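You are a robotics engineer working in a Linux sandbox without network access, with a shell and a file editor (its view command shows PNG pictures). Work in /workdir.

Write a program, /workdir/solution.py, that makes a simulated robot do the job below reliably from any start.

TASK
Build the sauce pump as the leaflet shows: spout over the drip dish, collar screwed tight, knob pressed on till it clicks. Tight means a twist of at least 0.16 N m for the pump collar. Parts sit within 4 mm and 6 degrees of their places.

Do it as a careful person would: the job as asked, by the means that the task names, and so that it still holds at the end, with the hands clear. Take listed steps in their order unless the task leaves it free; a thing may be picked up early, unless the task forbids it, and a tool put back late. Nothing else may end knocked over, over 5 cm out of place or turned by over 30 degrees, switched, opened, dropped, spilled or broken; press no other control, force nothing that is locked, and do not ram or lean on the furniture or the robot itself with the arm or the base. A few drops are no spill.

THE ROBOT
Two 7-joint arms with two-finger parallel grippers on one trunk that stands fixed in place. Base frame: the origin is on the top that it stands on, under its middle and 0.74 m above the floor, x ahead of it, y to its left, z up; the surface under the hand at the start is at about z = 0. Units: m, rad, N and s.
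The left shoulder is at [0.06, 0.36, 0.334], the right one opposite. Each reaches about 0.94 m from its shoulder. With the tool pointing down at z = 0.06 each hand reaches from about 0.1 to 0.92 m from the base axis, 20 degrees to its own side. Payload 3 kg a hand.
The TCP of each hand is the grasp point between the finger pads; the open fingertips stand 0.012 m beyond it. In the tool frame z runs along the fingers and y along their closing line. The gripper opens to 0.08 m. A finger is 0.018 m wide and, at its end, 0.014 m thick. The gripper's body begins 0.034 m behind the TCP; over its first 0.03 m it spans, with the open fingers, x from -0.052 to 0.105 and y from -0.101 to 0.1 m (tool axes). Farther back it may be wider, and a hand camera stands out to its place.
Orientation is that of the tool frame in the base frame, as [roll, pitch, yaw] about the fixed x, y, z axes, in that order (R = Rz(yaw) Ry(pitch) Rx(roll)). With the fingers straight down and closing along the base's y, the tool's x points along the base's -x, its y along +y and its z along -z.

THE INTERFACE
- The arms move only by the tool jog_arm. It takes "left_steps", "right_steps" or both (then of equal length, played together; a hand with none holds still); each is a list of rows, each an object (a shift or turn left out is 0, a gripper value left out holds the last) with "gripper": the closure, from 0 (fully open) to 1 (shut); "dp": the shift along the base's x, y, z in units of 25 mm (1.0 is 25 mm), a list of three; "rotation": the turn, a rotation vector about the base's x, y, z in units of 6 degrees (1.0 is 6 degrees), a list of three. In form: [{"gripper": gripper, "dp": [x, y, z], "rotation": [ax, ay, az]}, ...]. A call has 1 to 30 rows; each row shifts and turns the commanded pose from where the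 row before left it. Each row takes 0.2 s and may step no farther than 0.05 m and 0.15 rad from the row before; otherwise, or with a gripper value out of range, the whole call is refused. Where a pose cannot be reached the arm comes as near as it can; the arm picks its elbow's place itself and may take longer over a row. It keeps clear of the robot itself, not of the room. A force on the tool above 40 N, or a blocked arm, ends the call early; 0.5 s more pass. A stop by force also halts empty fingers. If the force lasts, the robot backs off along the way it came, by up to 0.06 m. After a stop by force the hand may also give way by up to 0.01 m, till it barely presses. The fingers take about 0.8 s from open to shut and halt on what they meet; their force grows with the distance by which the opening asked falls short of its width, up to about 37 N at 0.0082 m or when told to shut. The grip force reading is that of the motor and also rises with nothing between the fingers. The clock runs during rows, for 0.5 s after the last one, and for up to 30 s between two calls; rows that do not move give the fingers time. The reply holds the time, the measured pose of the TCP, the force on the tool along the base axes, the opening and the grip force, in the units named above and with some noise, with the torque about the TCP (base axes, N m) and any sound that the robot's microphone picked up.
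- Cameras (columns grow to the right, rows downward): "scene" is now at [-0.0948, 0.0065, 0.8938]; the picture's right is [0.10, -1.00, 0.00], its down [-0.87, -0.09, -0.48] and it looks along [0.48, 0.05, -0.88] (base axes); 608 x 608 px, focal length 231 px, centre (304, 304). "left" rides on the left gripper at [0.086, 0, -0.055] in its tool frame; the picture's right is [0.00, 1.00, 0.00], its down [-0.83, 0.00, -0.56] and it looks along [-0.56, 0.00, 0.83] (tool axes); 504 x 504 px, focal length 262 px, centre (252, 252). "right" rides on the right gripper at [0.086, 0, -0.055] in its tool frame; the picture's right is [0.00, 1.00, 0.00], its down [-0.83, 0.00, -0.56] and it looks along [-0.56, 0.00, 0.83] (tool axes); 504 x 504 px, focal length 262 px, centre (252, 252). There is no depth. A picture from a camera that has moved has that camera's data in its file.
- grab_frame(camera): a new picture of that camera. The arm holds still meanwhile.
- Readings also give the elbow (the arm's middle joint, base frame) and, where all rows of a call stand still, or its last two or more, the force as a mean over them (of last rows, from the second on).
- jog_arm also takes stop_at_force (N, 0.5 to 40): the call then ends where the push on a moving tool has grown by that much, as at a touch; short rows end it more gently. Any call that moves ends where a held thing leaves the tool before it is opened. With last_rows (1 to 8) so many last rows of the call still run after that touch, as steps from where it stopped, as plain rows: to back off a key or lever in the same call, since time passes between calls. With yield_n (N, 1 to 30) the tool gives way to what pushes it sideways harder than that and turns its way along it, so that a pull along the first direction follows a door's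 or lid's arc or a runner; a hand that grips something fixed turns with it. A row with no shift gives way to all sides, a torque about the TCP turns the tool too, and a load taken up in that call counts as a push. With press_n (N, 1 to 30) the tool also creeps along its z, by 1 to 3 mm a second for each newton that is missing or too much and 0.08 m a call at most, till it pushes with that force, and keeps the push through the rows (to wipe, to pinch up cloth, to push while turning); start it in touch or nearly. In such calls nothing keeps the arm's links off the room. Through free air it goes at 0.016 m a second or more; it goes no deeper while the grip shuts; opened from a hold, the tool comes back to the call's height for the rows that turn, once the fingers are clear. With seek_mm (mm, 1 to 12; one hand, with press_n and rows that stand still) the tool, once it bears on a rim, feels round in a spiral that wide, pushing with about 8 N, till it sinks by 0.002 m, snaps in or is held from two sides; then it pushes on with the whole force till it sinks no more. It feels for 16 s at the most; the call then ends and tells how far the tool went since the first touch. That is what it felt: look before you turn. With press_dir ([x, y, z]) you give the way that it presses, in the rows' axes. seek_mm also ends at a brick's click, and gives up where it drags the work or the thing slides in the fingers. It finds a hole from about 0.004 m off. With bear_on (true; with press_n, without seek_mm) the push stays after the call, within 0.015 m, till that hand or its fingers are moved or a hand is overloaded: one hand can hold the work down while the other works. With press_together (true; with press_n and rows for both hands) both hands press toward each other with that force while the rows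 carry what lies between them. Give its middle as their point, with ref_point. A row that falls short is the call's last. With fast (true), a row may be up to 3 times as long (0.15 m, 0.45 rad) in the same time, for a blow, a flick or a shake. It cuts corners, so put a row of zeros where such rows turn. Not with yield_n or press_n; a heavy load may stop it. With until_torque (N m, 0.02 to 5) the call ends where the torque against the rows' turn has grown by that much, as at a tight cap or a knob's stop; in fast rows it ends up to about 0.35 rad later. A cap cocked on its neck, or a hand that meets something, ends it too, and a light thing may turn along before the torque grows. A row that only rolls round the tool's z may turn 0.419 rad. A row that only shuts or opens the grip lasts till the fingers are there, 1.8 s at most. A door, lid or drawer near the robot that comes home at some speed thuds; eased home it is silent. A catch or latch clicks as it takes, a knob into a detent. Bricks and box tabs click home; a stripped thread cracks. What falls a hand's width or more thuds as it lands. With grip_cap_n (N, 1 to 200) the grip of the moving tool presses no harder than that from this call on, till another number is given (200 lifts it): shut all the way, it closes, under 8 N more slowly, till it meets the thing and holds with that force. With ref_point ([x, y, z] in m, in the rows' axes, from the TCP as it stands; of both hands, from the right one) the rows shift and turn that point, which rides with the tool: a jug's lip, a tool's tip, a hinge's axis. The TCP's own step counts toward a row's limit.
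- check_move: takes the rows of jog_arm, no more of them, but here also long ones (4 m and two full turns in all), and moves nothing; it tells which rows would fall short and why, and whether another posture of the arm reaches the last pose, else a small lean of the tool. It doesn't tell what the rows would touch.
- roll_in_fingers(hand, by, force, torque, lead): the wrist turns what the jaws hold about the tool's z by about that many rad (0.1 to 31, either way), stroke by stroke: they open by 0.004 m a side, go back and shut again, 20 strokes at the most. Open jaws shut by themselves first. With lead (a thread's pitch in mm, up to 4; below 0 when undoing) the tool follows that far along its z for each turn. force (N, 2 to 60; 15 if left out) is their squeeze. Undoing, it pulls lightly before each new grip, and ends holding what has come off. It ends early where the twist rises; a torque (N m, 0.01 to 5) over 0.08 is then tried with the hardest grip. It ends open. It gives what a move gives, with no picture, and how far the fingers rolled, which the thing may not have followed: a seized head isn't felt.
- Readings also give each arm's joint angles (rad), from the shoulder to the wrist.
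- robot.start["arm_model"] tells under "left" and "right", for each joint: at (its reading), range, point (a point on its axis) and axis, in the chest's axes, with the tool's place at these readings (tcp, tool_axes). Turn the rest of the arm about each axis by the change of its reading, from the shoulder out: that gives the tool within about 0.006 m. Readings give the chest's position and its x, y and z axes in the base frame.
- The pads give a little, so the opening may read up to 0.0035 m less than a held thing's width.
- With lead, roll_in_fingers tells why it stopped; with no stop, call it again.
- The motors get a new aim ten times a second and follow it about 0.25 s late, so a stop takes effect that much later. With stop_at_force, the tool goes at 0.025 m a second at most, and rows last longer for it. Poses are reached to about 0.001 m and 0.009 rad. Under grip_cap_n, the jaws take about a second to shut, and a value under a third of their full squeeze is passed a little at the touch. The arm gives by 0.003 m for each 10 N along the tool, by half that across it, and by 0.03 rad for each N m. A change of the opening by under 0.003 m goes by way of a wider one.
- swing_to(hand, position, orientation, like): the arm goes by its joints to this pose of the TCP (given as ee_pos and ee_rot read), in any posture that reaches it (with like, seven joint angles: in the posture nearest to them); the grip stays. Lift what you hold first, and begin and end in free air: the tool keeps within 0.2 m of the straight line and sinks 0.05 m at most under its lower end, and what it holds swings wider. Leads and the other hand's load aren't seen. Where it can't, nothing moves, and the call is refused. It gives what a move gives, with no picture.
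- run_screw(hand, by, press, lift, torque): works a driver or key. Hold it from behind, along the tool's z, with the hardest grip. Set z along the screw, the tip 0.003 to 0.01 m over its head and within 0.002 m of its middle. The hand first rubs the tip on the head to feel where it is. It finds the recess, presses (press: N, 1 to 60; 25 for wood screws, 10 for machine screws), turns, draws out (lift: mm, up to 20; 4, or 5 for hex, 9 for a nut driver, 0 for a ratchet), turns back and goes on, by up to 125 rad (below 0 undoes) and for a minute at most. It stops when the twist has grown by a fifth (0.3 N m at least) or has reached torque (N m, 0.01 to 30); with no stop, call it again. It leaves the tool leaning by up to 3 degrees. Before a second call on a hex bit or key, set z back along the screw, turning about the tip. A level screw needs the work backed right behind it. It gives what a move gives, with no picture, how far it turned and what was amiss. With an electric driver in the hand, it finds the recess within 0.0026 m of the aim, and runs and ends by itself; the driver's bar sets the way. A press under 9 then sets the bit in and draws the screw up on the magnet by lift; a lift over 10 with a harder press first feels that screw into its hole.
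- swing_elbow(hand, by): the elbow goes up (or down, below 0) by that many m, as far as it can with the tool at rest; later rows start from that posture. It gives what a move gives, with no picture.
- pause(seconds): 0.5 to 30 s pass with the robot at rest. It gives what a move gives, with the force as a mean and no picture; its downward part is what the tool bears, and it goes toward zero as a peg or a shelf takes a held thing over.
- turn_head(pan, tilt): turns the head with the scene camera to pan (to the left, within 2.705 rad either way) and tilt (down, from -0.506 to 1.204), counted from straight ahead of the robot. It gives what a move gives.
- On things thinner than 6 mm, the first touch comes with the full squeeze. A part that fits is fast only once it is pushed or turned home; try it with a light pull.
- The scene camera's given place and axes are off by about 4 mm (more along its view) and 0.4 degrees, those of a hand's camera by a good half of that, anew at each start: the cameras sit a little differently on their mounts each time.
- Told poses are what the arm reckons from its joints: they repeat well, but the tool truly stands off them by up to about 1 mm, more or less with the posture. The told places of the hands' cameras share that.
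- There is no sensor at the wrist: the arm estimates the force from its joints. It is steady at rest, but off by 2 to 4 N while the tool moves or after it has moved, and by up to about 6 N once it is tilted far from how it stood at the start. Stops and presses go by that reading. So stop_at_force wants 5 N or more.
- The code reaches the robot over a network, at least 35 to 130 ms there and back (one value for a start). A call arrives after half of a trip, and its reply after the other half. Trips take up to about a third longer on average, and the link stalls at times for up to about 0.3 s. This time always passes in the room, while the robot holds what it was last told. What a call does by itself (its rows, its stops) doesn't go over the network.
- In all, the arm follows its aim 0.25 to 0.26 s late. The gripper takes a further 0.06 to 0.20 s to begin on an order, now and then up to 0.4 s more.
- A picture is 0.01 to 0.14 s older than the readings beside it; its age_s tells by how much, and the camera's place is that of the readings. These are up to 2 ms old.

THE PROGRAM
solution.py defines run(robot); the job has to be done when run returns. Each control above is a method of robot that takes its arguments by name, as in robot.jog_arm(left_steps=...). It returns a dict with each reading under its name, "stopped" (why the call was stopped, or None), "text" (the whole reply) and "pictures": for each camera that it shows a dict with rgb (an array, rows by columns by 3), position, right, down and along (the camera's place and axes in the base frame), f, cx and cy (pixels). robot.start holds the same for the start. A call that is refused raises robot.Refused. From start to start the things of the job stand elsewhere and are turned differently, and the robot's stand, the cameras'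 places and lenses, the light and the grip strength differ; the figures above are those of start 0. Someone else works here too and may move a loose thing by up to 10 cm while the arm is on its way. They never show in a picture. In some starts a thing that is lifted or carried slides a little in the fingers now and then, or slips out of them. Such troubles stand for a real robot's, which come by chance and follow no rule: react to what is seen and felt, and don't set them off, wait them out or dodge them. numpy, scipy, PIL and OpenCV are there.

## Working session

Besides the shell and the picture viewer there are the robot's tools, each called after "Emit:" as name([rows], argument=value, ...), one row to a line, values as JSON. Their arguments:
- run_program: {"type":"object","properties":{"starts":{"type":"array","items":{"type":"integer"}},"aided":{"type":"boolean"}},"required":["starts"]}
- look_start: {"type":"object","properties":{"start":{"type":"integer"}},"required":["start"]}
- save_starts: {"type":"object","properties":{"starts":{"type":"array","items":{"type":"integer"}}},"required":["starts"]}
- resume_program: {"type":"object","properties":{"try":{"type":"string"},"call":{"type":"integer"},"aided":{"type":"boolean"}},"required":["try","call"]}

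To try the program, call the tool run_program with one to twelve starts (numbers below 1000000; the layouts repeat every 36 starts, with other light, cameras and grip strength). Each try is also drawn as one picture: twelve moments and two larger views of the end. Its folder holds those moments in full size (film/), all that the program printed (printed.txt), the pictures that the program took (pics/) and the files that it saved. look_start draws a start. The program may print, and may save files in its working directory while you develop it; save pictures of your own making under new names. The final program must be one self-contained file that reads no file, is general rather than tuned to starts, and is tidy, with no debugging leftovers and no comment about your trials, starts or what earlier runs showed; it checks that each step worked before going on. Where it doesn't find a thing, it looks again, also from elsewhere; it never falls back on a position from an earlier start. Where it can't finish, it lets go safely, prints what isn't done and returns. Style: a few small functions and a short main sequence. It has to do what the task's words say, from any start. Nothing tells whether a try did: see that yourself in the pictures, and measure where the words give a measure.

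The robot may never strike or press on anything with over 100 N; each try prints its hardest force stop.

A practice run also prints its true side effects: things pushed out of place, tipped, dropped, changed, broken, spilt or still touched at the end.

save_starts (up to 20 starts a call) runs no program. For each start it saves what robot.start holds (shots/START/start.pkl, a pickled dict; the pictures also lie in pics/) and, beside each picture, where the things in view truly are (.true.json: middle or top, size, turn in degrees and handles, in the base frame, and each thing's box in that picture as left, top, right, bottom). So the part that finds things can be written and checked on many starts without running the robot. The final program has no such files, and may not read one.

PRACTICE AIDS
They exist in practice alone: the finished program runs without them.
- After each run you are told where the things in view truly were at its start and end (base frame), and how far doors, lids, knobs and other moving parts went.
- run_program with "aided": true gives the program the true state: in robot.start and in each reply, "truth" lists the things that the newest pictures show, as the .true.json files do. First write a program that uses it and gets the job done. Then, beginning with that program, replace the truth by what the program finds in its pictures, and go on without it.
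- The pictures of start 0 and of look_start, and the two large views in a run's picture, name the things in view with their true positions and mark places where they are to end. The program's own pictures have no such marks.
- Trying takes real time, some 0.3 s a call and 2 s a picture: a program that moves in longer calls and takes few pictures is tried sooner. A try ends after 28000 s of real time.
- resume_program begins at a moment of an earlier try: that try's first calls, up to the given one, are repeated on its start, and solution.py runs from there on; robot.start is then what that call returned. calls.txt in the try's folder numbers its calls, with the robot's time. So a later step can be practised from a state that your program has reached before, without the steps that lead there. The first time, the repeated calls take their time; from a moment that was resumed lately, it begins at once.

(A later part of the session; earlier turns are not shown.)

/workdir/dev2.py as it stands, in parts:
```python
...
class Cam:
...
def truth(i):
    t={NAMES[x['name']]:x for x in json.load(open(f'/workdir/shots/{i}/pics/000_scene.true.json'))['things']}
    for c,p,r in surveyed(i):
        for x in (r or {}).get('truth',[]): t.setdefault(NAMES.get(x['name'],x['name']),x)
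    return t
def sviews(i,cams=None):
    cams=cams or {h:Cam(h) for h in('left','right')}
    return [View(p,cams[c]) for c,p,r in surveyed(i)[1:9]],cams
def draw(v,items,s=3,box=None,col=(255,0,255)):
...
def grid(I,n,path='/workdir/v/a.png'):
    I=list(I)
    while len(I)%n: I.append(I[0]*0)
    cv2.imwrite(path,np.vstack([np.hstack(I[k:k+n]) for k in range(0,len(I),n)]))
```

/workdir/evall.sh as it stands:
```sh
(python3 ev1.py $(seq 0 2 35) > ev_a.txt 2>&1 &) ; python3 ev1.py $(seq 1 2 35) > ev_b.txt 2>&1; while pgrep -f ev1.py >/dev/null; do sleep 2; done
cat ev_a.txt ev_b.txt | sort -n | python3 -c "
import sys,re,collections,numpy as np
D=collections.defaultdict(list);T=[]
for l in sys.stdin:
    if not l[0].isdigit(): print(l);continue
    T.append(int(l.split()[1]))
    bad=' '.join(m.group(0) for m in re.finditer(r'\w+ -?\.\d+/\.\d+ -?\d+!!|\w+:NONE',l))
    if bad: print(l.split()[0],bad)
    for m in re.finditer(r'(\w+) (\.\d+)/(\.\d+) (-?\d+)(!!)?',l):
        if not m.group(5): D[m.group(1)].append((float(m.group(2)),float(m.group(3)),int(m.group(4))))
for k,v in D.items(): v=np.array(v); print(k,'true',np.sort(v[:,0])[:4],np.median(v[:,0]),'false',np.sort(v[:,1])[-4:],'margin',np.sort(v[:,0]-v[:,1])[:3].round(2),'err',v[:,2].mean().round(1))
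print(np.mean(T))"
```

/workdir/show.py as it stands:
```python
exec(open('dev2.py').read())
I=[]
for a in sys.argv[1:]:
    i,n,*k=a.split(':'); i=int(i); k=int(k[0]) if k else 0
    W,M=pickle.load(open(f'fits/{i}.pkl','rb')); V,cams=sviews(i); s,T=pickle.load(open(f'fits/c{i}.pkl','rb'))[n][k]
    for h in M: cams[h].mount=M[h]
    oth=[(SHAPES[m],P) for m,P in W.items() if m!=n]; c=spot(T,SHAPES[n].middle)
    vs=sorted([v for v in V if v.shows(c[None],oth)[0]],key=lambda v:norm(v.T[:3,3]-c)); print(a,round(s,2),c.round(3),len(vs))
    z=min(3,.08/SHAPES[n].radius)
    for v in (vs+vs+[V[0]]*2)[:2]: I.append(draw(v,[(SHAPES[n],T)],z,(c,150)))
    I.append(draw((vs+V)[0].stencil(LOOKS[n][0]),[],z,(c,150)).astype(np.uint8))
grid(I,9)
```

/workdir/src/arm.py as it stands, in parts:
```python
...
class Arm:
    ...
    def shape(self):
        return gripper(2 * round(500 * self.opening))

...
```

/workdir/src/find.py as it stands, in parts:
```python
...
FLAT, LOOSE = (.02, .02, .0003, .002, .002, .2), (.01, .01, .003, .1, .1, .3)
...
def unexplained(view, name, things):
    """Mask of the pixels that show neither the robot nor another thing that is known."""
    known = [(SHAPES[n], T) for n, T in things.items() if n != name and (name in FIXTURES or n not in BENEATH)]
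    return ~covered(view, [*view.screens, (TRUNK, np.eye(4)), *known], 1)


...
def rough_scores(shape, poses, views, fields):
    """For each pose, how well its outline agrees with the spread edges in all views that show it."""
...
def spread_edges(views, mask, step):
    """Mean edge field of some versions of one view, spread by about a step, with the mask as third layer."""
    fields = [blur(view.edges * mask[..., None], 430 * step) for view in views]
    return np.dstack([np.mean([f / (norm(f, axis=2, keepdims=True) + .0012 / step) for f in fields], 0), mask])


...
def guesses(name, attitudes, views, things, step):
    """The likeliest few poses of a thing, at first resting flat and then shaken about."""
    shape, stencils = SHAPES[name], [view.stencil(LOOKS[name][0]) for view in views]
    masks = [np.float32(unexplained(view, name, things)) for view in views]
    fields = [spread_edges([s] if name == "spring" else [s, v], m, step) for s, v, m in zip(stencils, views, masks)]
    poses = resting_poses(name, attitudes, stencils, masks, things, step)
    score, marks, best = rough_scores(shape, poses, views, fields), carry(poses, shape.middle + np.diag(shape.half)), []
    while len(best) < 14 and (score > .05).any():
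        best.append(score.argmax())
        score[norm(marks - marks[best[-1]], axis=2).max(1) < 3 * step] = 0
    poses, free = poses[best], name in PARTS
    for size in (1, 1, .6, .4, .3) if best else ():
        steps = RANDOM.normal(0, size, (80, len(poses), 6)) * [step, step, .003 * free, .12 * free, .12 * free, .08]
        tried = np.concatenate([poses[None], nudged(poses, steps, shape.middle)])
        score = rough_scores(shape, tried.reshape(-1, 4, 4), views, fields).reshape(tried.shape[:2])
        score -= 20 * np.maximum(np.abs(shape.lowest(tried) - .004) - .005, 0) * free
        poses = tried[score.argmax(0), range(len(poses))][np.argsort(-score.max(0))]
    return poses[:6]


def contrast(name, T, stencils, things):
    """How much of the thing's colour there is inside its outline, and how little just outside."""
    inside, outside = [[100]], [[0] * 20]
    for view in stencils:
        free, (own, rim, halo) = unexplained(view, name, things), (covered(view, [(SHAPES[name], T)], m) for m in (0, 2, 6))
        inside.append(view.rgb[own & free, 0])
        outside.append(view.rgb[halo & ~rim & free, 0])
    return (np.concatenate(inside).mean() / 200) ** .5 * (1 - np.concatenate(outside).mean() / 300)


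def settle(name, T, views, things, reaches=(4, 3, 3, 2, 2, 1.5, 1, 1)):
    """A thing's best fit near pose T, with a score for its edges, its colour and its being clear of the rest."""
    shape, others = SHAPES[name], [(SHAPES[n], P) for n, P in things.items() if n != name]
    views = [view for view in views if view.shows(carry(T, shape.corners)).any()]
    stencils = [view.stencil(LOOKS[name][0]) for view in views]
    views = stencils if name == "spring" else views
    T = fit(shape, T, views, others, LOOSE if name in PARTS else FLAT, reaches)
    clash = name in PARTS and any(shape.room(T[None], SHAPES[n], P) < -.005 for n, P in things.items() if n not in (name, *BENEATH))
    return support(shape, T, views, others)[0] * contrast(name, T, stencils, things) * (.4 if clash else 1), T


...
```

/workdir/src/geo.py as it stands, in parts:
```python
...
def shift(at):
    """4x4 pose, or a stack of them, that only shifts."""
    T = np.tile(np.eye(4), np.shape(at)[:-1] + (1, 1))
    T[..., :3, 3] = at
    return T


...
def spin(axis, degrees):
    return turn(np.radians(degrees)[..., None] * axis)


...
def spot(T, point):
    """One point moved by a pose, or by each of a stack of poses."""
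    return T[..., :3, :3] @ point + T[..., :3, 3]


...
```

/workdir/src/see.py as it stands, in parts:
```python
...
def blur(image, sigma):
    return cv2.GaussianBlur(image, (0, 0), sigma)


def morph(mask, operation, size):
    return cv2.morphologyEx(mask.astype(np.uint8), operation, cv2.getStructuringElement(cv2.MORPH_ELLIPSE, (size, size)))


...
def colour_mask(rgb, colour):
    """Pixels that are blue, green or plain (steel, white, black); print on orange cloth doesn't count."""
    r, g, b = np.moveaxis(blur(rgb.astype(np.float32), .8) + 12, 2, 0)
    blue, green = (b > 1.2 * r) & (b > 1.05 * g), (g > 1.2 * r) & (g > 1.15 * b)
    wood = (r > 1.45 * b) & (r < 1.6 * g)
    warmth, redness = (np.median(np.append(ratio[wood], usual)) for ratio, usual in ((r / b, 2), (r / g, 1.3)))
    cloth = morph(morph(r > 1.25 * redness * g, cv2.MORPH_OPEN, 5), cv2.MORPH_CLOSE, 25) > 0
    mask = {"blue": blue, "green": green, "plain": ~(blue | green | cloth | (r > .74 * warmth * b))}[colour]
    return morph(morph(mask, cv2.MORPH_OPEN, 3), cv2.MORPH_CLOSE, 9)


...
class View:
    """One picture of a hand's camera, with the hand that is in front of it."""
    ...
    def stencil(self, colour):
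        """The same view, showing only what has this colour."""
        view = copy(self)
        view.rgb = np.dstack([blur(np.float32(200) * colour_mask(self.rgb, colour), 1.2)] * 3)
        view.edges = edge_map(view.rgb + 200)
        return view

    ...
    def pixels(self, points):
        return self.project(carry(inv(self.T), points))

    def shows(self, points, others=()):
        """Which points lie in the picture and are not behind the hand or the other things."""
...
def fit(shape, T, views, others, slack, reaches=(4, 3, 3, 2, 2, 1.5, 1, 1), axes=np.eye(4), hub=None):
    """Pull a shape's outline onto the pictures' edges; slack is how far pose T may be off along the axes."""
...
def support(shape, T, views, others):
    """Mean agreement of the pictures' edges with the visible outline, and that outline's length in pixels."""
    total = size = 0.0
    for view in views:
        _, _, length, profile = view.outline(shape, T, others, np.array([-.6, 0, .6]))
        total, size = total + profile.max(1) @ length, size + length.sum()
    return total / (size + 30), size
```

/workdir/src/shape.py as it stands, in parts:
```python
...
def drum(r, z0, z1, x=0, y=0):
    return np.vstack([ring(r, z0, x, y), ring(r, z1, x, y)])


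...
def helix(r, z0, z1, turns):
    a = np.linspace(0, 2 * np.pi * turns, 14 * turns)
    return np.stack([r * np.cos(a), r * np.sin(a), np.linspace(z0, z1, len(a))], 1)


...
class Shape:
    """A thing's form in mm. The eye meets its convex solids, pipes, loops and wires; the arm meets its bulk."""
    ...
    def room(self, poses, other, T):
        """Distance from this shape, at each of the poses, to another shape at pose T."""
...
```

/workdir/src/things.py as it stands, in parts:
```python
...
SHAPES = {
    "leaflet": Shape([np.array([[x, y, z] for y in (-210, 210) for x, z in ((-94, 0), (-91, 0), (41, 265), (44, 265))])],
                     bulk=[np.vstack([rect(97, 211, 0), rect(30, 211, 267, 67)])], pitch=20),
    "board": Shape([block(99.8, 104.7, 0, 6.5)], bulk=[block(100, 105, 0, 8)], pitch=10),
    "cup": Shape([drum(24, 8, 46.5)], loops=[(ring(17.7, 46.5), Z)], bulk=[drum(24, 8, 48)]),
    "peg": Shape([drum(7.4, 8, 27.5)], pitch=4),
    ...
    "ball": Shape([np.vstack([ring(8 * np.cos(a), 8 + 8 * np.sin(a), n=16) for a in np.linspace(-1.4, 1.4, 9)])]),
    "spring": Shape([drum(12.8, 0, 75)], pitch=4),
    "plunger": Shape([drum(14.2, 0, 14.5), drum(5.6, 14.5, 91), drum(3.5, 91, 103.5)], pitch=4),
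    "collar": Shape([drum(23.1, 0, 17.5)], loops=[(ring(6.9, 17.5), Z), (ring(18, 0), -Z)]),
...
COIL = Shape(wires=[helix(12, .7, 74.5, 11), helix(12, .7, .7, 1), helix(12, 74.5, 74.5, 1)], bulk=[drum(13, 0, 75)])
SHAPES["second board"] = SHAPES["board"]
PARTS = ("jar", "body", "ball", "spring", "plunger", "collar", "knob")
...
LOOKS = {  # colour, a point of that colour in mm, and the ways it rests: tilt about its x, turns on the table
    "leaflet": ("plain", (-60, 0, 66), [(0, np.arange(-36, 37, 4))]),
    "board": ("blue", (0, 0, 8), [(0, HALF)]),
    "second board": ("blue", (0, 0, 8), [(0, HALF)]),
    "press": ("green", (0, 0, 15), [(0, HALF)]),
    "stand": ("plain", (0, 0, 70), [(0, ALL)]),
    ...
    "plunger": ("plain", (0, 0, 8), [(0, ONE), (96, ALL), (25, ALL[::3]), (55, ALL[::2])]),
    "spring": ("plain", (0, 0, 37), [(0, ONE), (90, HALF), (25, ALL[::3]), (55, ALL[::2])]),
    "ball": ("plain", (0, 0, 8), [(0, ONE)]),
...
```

View /workdir/v/a.png

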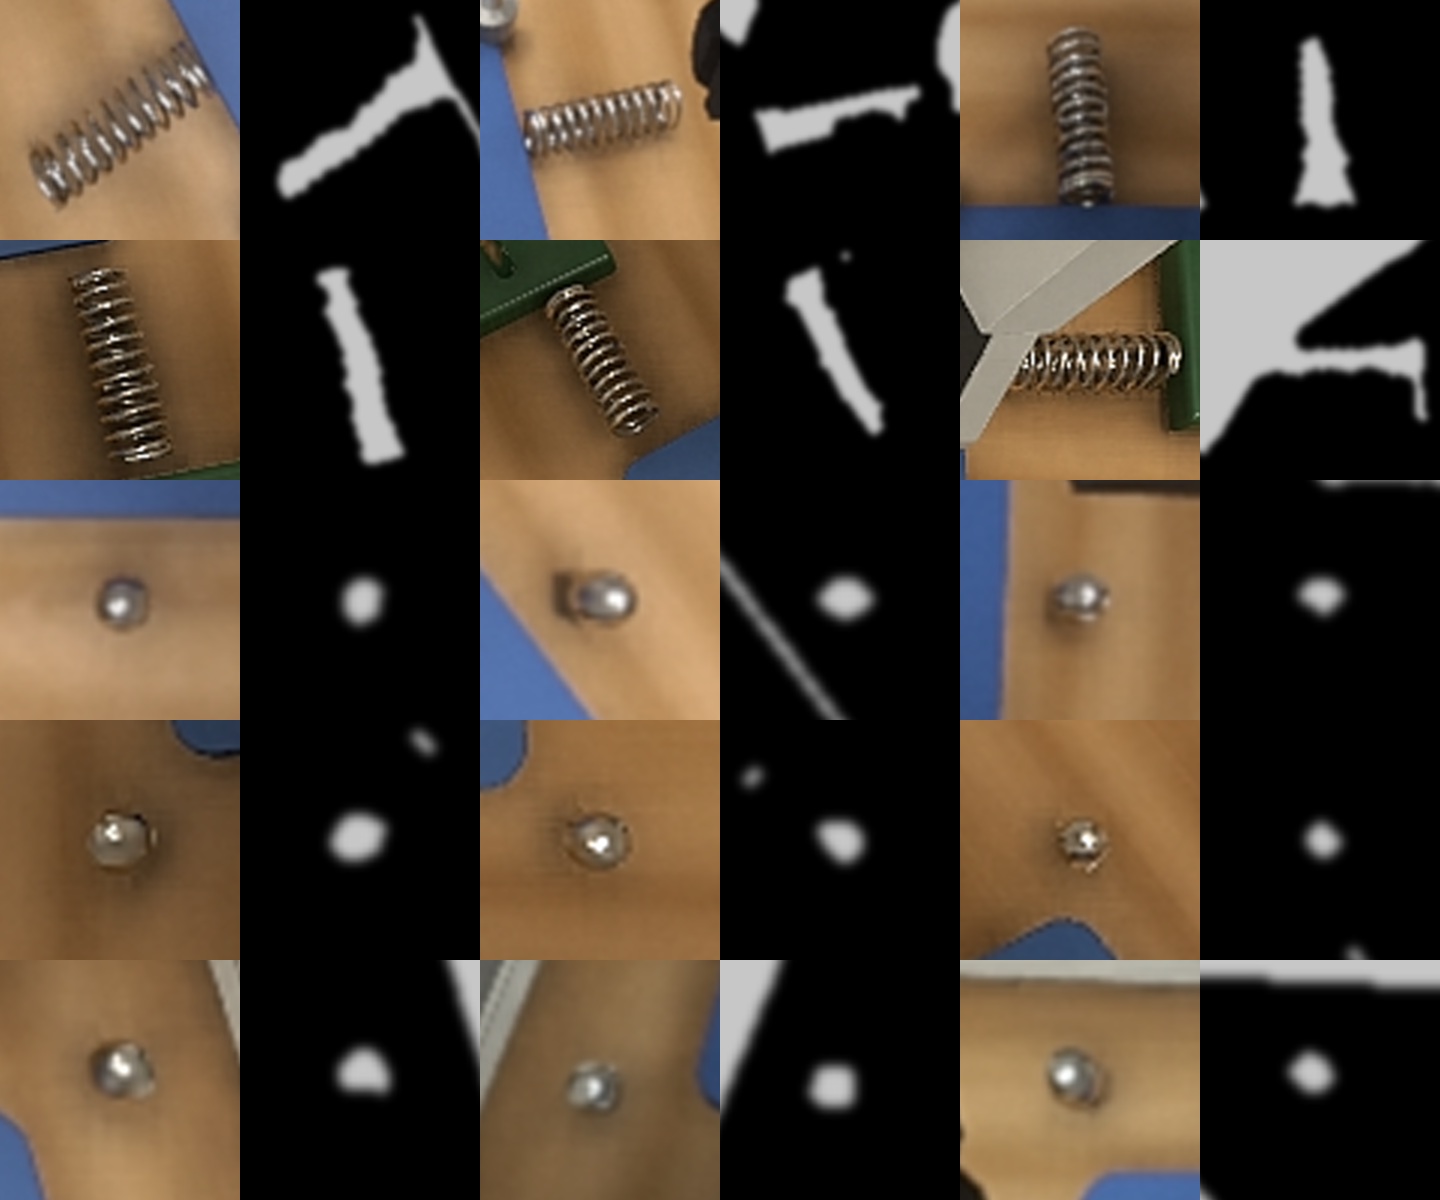

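```bash
cd /workdir && python3 - <<'E'
s=open('src/things.py').read()
s=s.replace("""    "spring": Shape([drum(12.8, 0, 75)], pitch=4),
""","""    "spring": Shape(wires=[helix(12, .7, 74.5, 11), helix(12, .7, .7, 1), helix(12, 74.5, 74.5, 1)], bulk=[drum(12.8, 0, 75)]),
""")
a=s.index('COIL ='); b=s.index('SHAPES["second board"]')
s=s[:a]+s[b:]
open('src/things.py','w').write(s)
s=open('src/find.py').read()
s=s.replace("""[s] if name == "spring" else [s, v]""","""[s, v] if shape.opaque else [v]""")
s=s.replace("""    views = stencils if name == "spring" else views
""","")
s=s.replace("for m in (0, 2, 6))","for m in (0, 2, 8))").replace("(1 - np.concatenate(outside).mean() / 300)","(1 - np.concatenate(outside).mean() / 250) ** (2 if name in PARTS else 1)")
open('src/find.py','w').write(s)
E
timeout 570 python3 ev1.py 0 13 21 10 & timeout 570 python3 ev1.py 1 2 30 20; wait
```

```text
0 22 let .76/.34 2 bod .65/.00 1 sed .59/.00 2 prs .69/.00 -1 std .57/.32 1 jar .75/.26 1 cup .21/.08 1 boy .58/.48 2 knb .76/.00 1 cor .73/.12 1 plr .49/.00 2 spg .00/.00 141!! bal .21/.20 -1 peg .13/.06 0
1 23 let .93/.13 1 bod .72/.00 2 sed .53/.00 2 prs .74/.00 2 std .69/.39 2 jar .72/.18 2 cup .20/.00 1 boy .49/.41 3 knb .71/.00 3 cor .75/.15 3 plr .60/.00 2 spg .01/.00 460!! bal .21/.12 1 peg .12/.05 1
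13 22 let .80/.33 2 bod .66/.00 0 sed .42/.20 1 prs .68/.00 1 std .73/.00 1 jar .74/.19 2 cup .30/.00 0 boy .52/.43 3 knb .73/.00 1 cor .72/.19 1 plr .50/.00 1 spg .02/.01 497!! bal .21/.15 1 peg .12/.07 0
2 23 let .75/.34 3 bod .68/.00 1 sed .60/.00 1 prs .63/.00 2 std .80/.42 2 jar .74/.00 0 cup .20/.09 0 boy .54/.44 1 knb .75/.00 1 cor .81/.00 0 plr .58/.00 0 spg .02/.00 281!! bal .20/.17 -1 peg .14/.13 83!!
30 23 let .68/.09 3 bod .70/.61 3 sed .61/.00 0 prs .73/.00 4 std .65/.34 2 jar .88/.00 2 cup .20/.06 1 boy .58/.52 3 knb .73/.00 1 cor .79/.18 1 plr .56/.00 1 spg .00/.00 174!! bal .22/.14 2 peg .14/.06 1
21 26 let .78/.12 2 bod .53/.00 2 sed .39/.00 2 prs .53/.00 2 std .50/.27 2 jar .71/.04 2 cup .25/.10 0 boy .52/.43 1 knb .76/.00 2 cor .73/.17 2 plr .57/.00 1 spg .23/.03 15!! bal .26/.23 983!! peg .13/.09 0
20 25 let .81/.41 1 bod .65/.00 2 sed .45/.00 1 prs .60/.00 2 std .61/.00 1 jar .62/.26 2 cup .22/.11 25!! boy .72/.60 2 knb .75/.00 1 cor .81/.11 1 plr .50/.00 1 spg .00/.00 246!! bal .25/.19 2 peg .14/.12 0
10 25 let .77/.00 2 bod .75/.00 1 sed .50/.00 1 prs .69/.00 1 std .68/.36 1 jar .68/.31 1 cup .14/.07 0 boy .77/.60 1 knb .67/.00 1 cor .80/.00 1 plr .54/.00 1 spg .11/.01 783!! bal .32/.13 3 peg .12/.08 0
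```

```bash
cd /workdir && rm -f v/a.png && cat > t3.py <<'E'
exec(open('dev2.py').read())
I=[]
for i in (1,13):
    W,M=pickle.load(open(f'fits/{i}.pkl','rb')); V,cams=sviews(i); t=truth(i)['spring']
    for h in M: cams[h].mount=M[h]
    W.pop('spring'); W.pop('ball'); sh=SHAPES['spring']
    T=shift(t['centre'])@(spin(Z,t['yaw'])@spin(Y,90) if t['tilt']>45 else np.eye(4))@shift(-sh.middle); c=np.array(t['centre'])
    masks=[np.float32(unexplained(v,'spring',W)) for v in V]; F=[spread_edges([v],m,.004) for v,m in zip(V,masks)]
    print(rough_scores(sh,T[None],V,F),support(sh,T,V,[]),settle('spring',T,V,W)[0], contrast('spring',T,[v.stencil('plain') for v in V],W))
    G=guesses('spring',[(spin(X,a),b) for a,b in LOOKS['spring'][2]],V,W,.004)
    print(rough_scores(sh,G,V,F),spot(G,sh.middle),c)
    for v in [v for v in V if v.shows(c[None])[0]][:3]: I.append(draw(v,[(sh,T)],4,(c,320)))
grid(I,3)
E
python3 t3.py
```

```text
[0.164] (np.float64(0.2971822433139803), np.float64(2123.5921565166896)) 0.2743709036916421 0.8403347145435929
[0.3044 0.3029 0.2981 0.2942 0.2935 0.2927] [[0.2278 0.0183 0.0196]
 [0.23   0.029  0.0222]
 [0.2286 0.034  0.0201]
 [0.438  0.1059 0.0331]
 [0.4708 0.092  0.026 ]
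 [0.4738 0.0976 0.0289]] [ 0.159 -0.228  0.038]
[-0.0175] (np.float64(0.06663226565782412), np.float64(2006.6782633258285)) 0.023499177015191518 0.30502405993289083
[0.2826 0.2794 0.2794 0.2789 0.2767 0.2764] [[0.4859 0.2641 0.0251]
 [0.4859 0.2563 0.0262]
 [0.4626 0.2709 0.0256]
 [0.4854 0.2552 0.0266]
 [0.267  0.182  0.0197]
 [0.2661 0.1808 0.0196]] [ 0.47  -0.228  0.012]
```

View /workdir/v/a.png

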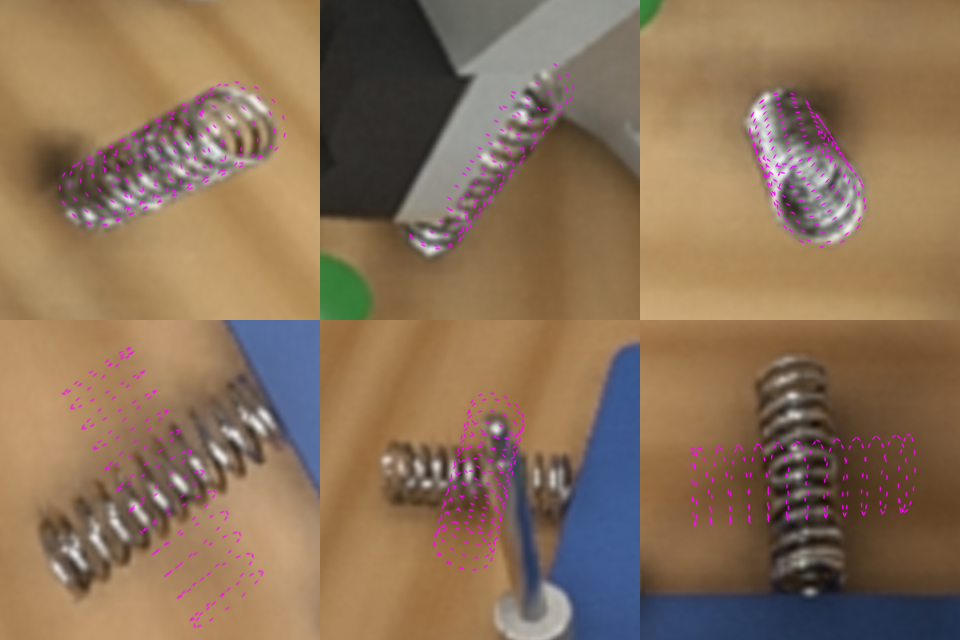

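```bash
cd /workdir && rm -f v/a.png && cat > t2.py <<'E'
exec(open('dev2.py').read())
def stripes(rgb):
    tone=np.log(blur(rgb.astype(np.float32),.6)[...,1]+25); k=cv2.getStructuringElement(cv2.MORPH_ELLIPSE,(7,7))
    t=cv2.morphologyEx(tone,cv2.MORPH_CLOSE,k)-cv2.morphologyEx(tone,cv2.MORPH_OPEN,k)
    return t
def crop(im,c,w=110,s=2): return cv2.resize(cv2.getRectSubPix(np.ascontiguousarray(im.astype(np.uint8)),(w,w),tuple(map(float,c))),(160,160),interpolation=cv2.INTER_CUBIC)
def add(v,c,w):
    t=stripes(v.rgb); m=morph(morph(t>.2,cv2.MORPH_CLOSE,11),cv2.MORPH_OPEN,7); u=v.pixels(c[None])[0]
    I.extend([crop(v.rgb[...,::-1],u,w),crop(np.dstack([np.clip(t*400,0,255)]*3),u,w),crop(np.dstack([m*200,m*200,colour_mask(v.rgb,'plain')*200]),u,w)])
I=[]
for i in (13,21,10,20,23,28,1,0,7,30):
    W,M=pickle.load(open(f'fits/{i}.pkl','rb')); V,cams=sviews(i); t=truth(i); n='spring'
    for h in M: cams[h].mount=M[h]
    c=np.array(t[n]['centre'])
    oth=[(SHAPES[m],P) for m,P in W.items() if m not in(n,'ball')]
    vs=sorted([v for v in V if v.shows(c[None],oth)[0]],key=lambda v:norm(v.T[:3,3]-c))
    for v in (vs+vs+vs)[:2]: add(v,c,100)
L=pickle.load(open('runs/012_start7/log.pkl','rb'))
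for tag,h,p,tr,T,o in L:
    if 'spring' in tag:
        cam=Cam(h); cam.opening=o; v=View(p,cam); c=[x for x in tr if 'spring' in x['name']]
        if c: add(v,np.array(c[0]['centre']),200)
grid(I,12)
E
python3 t2.py
```

```text
(no output)
```

View /workdir/v/a.png

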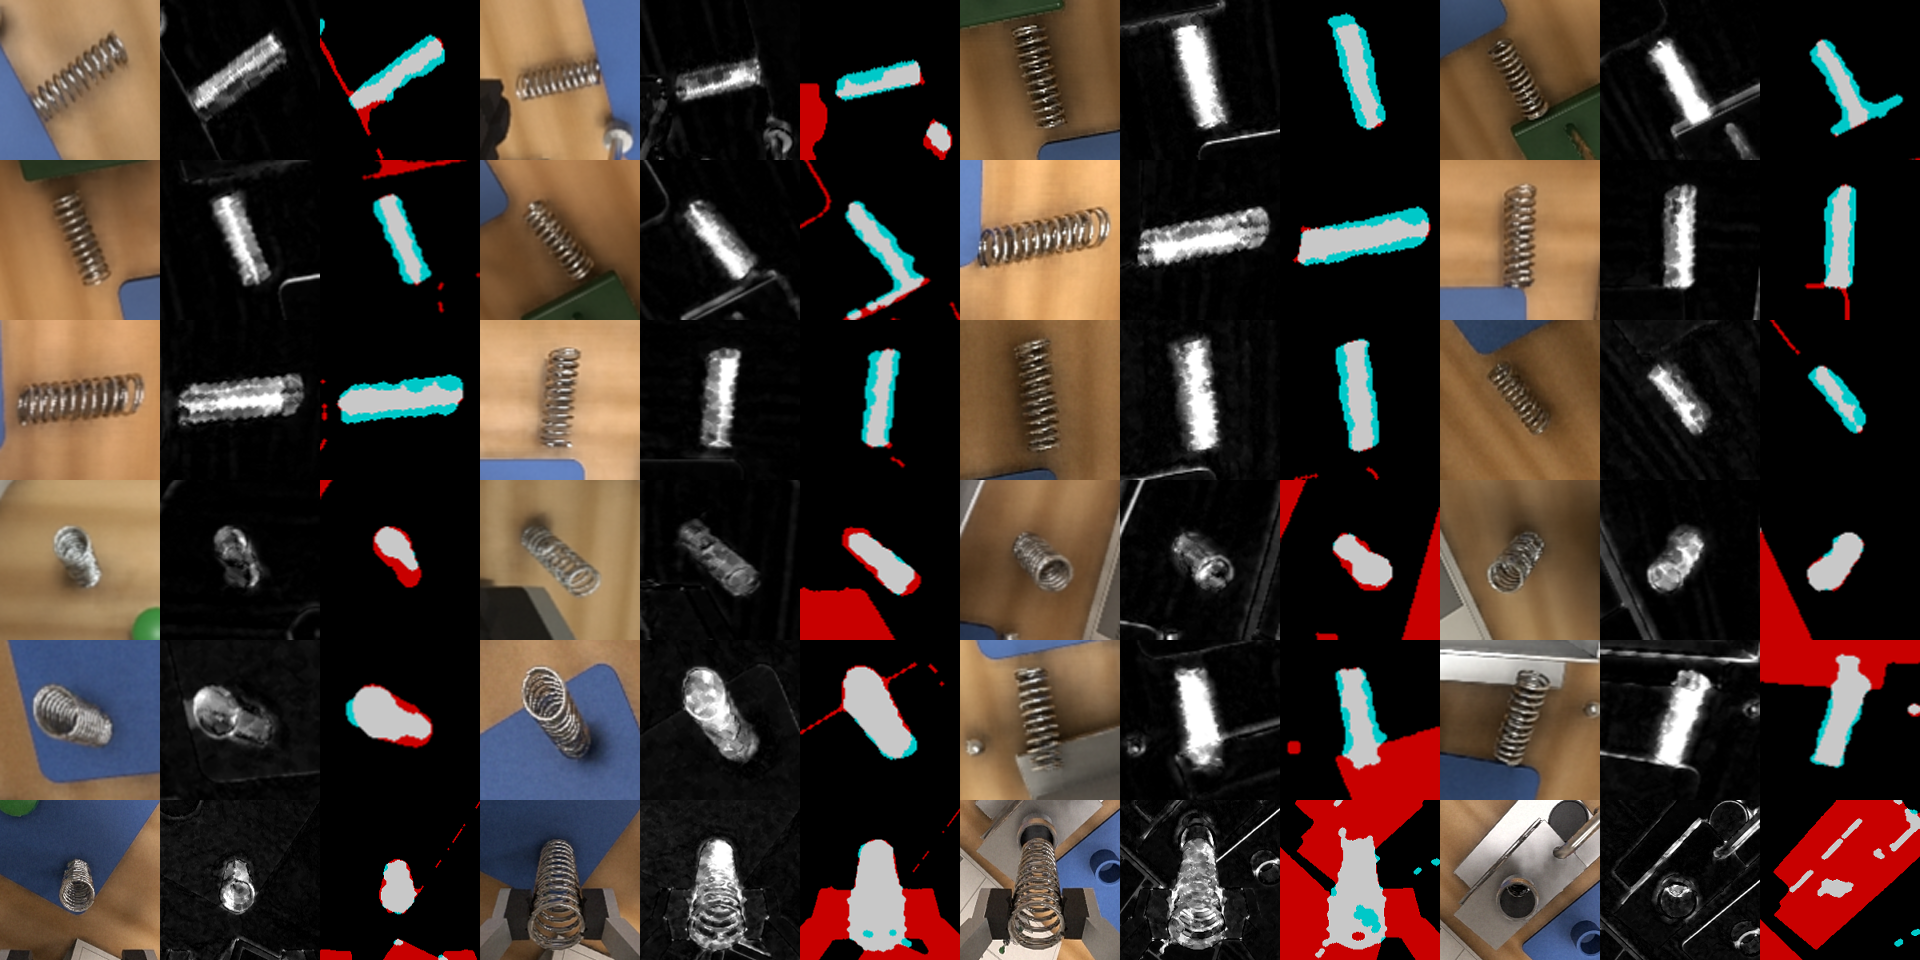

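```bash
cd /workdir && python3 - <<'E'
s=open('src/things.py').read()
a=s.index('    "spring": Shape(wires'); b=s.index('    "plunger": Shape')
s=s[:a]+'''    "spring": Shape([drum(12.8, 0, 75)], pitch=4),\n'''+s[b:]
s=s.replace('"spring": ("plain"','"spring": ("striped"')
open('src/things.py','w').write(s)
s=open('src/find.py').read()
s=s.replace("""[s, v] if shape.opaque else [v]""","""[s] if name == "spring" else [s, v]""")
s=s.replace("""    T = fit(shape, T, views, others, LOOSE""","""    views = stencils if name == "spring" else views
    T = fit(shape, T, views, others, LOOSE""")
s=s.replace("for m in (0, 2, 8))","for m in (0, 2, 8))").replace("(1 - np.concatenate(outside).mean() / 250) ** (2 if name in PARTS else 1)","(1 - np.concatenate(outside).mean() / 250) ** (2 * (name in PARTS))")
open('src/find.py','w').write(s)
s=open('src/see.py').read()
s=s.replace('''    """Pixels that are blue, green or plain (steel, white, black); print on orange cloth doesn't count."""
    r, g, b = np.moveaxis(blur(rgb.astype(np.float32), .8) + 12, 2, 0)
''','''    """Pixels that are striped, blue, green or plain (steel, white, black); print on orange cloth doesn't count."""
    r, g, b = np.moveaxis(blur(rgb.astype(np.float32), .7) + 12, 2, 0)
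''')
s=s.replace('''    mask = {"blue": blue,''','''    if colour == "striped":
        stripes = morph(g, cv2.MORPH_CLOSE, 7) > 1.15 * morph(g, cv2.MORPH_OPEN, 7) + 1
        return morph(morph(stripes & ~cloth, cv2.MORPH_CLOSE, 7), cv2.MORPH_OPEN, 9)
    mask = {"blue": blue,''')
s=s.replace("cv2.morphologyEx(mask.astype(np.uint8), operation","cv2.morphologyEx(np.float32(image), operation").replace("def morph(mask,","def morph(image,")
open('src/see.py','w').write(s)
E
bash evall.sh
```

```text
1 spg .38/.00 4!!
7 cup .20/.14 451!! spg .53/.00 5!!
9 spg .50/.00 4!! bal .25/.23 712!!
11 sed .42/.00 5!!
15 let .71/.13 8!!
18 cup .17/.12 4!! plr .43/.14 7!! spg .60/.00 4!!
19 bal .27/.24 524!!
20 cup .37/.18 32!!
21 bal .25/.22 984!!
22 cup .15/.12 25!! bal .22/.22 426!!
25 cup .24/.15 380!!
26 plr .49/.00 4!!
28 bal .29/.27 4!!
29 spg .46/.00 4!!
31 spg .41/.00 8!!
33 prs .59/.00 4!!
34 knb .37/.00 8!! spg .56/.00 4!!
35 boy .38/.20 41!! bal .25/.22 988!!
let true [0.63 0.67 0.7  0.7 ] 0.8 false [0.47 0.49 0.49 0.58] margin [0.15 0.28 0.31] err 2.0
bod true [0.52 0.53 0.61 0.62] 0.69 false [0.   0.49 0.57 0.62] margin [0.04 0.09 0.2 ] err 1.4
sed true [0.4  0.41 0.41 0.42] 0.47 false [0.   0.   0.   0.23] margin [0.2  0.4  0.41] err 1.4
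prs true [0.44 0.52 0.53 0.55] 0.66 false [0. 0. 0. 0.] margin [0.44 0.52 0.53] err 1.7
std true [0.51 0.58 0.58 0.59] 0.695 false [0.53 0.54 0.54 0.54] margin [0.17 0.19 0.19] err 1.4
jar true [0.46 0.57 0.61 0.61] 0.71 false [0.3  0.31 0.33 0.34] margin [0.22 0.34 0.34] err 1.6
cup true [0.17 0.2  0.24 0.26] 0.78 false [0.23 0.24 0.25 0.25] margin [0.05 0.07 0.08] err 0.5
boy true [0.24 0.49 0.49 0.5 ] 0.58 false [0.61 0.61 0.61 0.62] margin [0.05 0.05 0.06] err 1.8
knb true [0.58 0.6  0.61 0.63] 0.71 false [0. 0. 0. 0.] margin [0.58 0.6  0.61] err 1.6
cor true [0.66 0.7  0.7  0.71] 0.75 false [0.24 0.25 0.26 0.29] margin [0.44 0.46 0.48] err 1.3
plr true [0.39 0.41 0.42 0.42] 0.5 false [0.   0.   0.17 0.2 ] margin [0.24 0.3  0.39] err 1.4
spg true [0.2  0.22 0.32 0.37] 0.46 false [0.09 0.35 0.38 0.4 ] margin [0.03 0.07 0.13] err 2.6
bal true [0.1  0.15 0.18 0.19] 0.24 false [0.19 0.19 0.2  0.2 ] margin [0.   0.02 0.04] err 2.0
peg true [0.51 0.51 0.51 0.53] 0.575 false [0.3  0.32 0.33 0.39] margin [0.12 0.21 0.23] err 0.5
23.38888888888889
```

```bash
cd /workdir && rm -f v/a.png && cat ev_a.txt ev_b.txt | sort -n | grep -o -E "^[0-9]+|boy [^ ]+|bal [^ ]+ -?[0-9]+|spg [^ ]+" | paste - - - - | awk '{printf "%s | ", $0} END {print ""}' && python3 show.py 9:ball 9:ball:1 9:ball:2 19:ball 19:ball:1 19:ball:2 21:ball 22:ball 35:ball 35:body 35:body:1 35:body:2 34:knob 31:spring 15:leaflet 0:ball 2:ball 2:ball:1
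```

```text
0	boy .58/.48	spg .53/.00	bal .20/.14 -1 | 1	boy .49/.41	spg .38/.00	bal .21/.08 1 | 2	boy .54/.43	spg .52/.00	bal .20/.08 -1 | 3	boy .50/.38	spg .39/.00	bal .29/.16 3 | 4	boy .58/.20	spg .48/.00	bal .10/.10 3 | 5	boy .72/.61	spg .45/.38	bal .19/.12 2 | 6	boy .59/.49	spg .46/.00	bal .25/.14 1 | 7	boy .68/.57	spg .53/.00	bal .20/.08 4 | 8	boy .55/.43	spg .40/.00	bal .24/.16 4 | 9	boy .58/.47	spg .50/.00	bal .25/.23 712 | 10	boy .77/.61	spg .49/.00	bal .32/.12 3 | 11	boy .52/.43	spg .44/.00	bal .29/.13 0 | 12	boy .51/.38	spg .60/.35	bal .23/.19 3 | 13	boy .52/.43	spg .52/.00	bal .25/.13 4 | 14	boy .58/.48	spg .48/.00	bal .18/.02 2 | 15	boy .59/.48	spg .39/.00	bal .26/.17 2 | 16	boy .54/.44	spg .39/.00	bal .21/.00 1 | 17	boy .49/.44	spg .53/.00	bal .27/.20 2 | 18	boy .67/.55	spg .60/.00	bal .23/.08 3 | 19	boy .59/.50	spg .37/.00	bal .27/.24 524 | 20	boy .72/.60	spg .62/.00	bal .26/.20 2 | 21	boy .52/.43	spg .59/.00	bal .25/.22 984 | 22	boy .69/.61	spg .43/.40	bal .22/.22 426 | 23	boy .51/.43	spg .57/.00	bal .26/.15 4 | 24	boy .72/.59	spg .32/.00	bal .15/.13 3 | 25	boy .70/.59	spg .55/.00	bal .21/.08 3 | 26	boy .75/.62	spg .40/.00	bal .25/.15 1 | 27	boy .59/.49	spg .41/.00	bal .36/.08 1 | 28	boy .52/.45	spg .66/.00	bal .29/.27 4 | 29	boy .24/.18	spg .46/.00	bal .28/.12 2 | 30	boy .57/.52	spg .20/.00	bal .22/.08 3 | 31	boy .57/.46	spg .41/.00	bal .24/.05 2 | 32	boy .66/.56	spg .41/.00	bal .23/.19 2 | 33	boy .51/.43	spg .22/.09	bal .33/.12 1 | 34	boy .55/.44	spg .56/.00	bal .32/.15 1 | 35	boy .38/.20	spg .54/.00	bal .25/.22 988 | 
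9:ball 0.25 [0.459 0.573 0.01 ] 1
9:ball:1 0.23 [ 0.188 -0.086  0.005] 5
9:ball:2 0.14 [0.436 0.49  0.012] 3
19:ball 0.27 [0.334 0.398 0.011] 1
19:ball:1 0.24 [ 0.152 -0.094  0.009] 5
19:ball:2 0.04 [0.286 0.384 0.017] 1
21:ball 0.25 [0.422 0.57  0.01 ] 2
22:ball 0.22 [0.387 0.636 0.013] 1
35:ball 0.25 [0.376 0.576 0.008] 2
35:body 0.38 [0.16  0.116 0.033] 5
35:body:1 0.2 [0.201 0.119 0.033] 5
35:body:2 0.2 [0.201 0.119 0.033] 5
34:knob 0.37 [ 0.454 -0.278  0.011] 4
31:spring 0.41 [0.401 0.017 0.038] 3
15:leaflet 0.71 [0.619 0.045 0.133] 0
0:ball 0.2 [ 0.443 -0.071  0.007] 5
2:ball 0.2 [ 0.192 -0.012  0.005] 6
2:ball:1 0.08 [ 0.396 -0.07   0.008] 0
```

View /workdir/v/a.png

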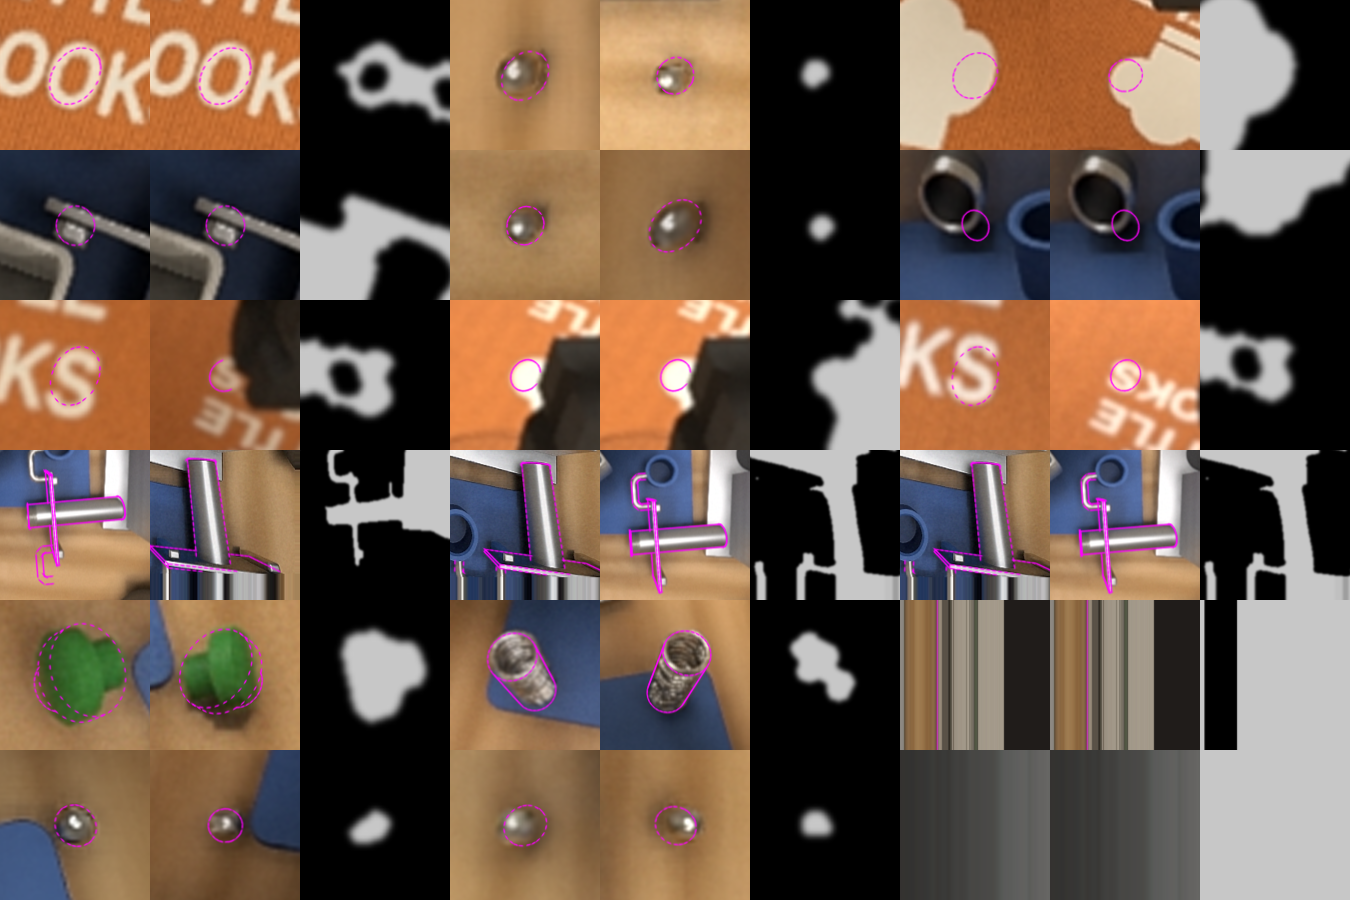

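```bash
cd /workdir && cat > t3.py <<'E'
exec(open('dev2.py').read())
for i in range(36):
    W,M=pickle.load(open(f'fits/{i}.pkl','rb'));C=pickle.load(open(f'fits/c{i}.pkl','rb'))
    if i==35: W['body']=C['body'][1][1]
    out=[]
    for n in PARTS:
        for m,P in W.items():
            if m!=n:
                r=SHAPES[n].room(W[n][None],SHAPES[m],P)[0]
                if r<-.003 and 'board' not in m: out.append(f'{n}/{m} {r*1000:.0f}')
    if out: print(i,out)
E
python3 t3.py
```

```text
5 ['body/cup -8']
7 ['knob/cup -17']
10 ['body/cup -8']
24 ['body/cup -9']
29 ['body/stand -5']
30 ['spring/stand -7']
35 ['body/stand -6']
```

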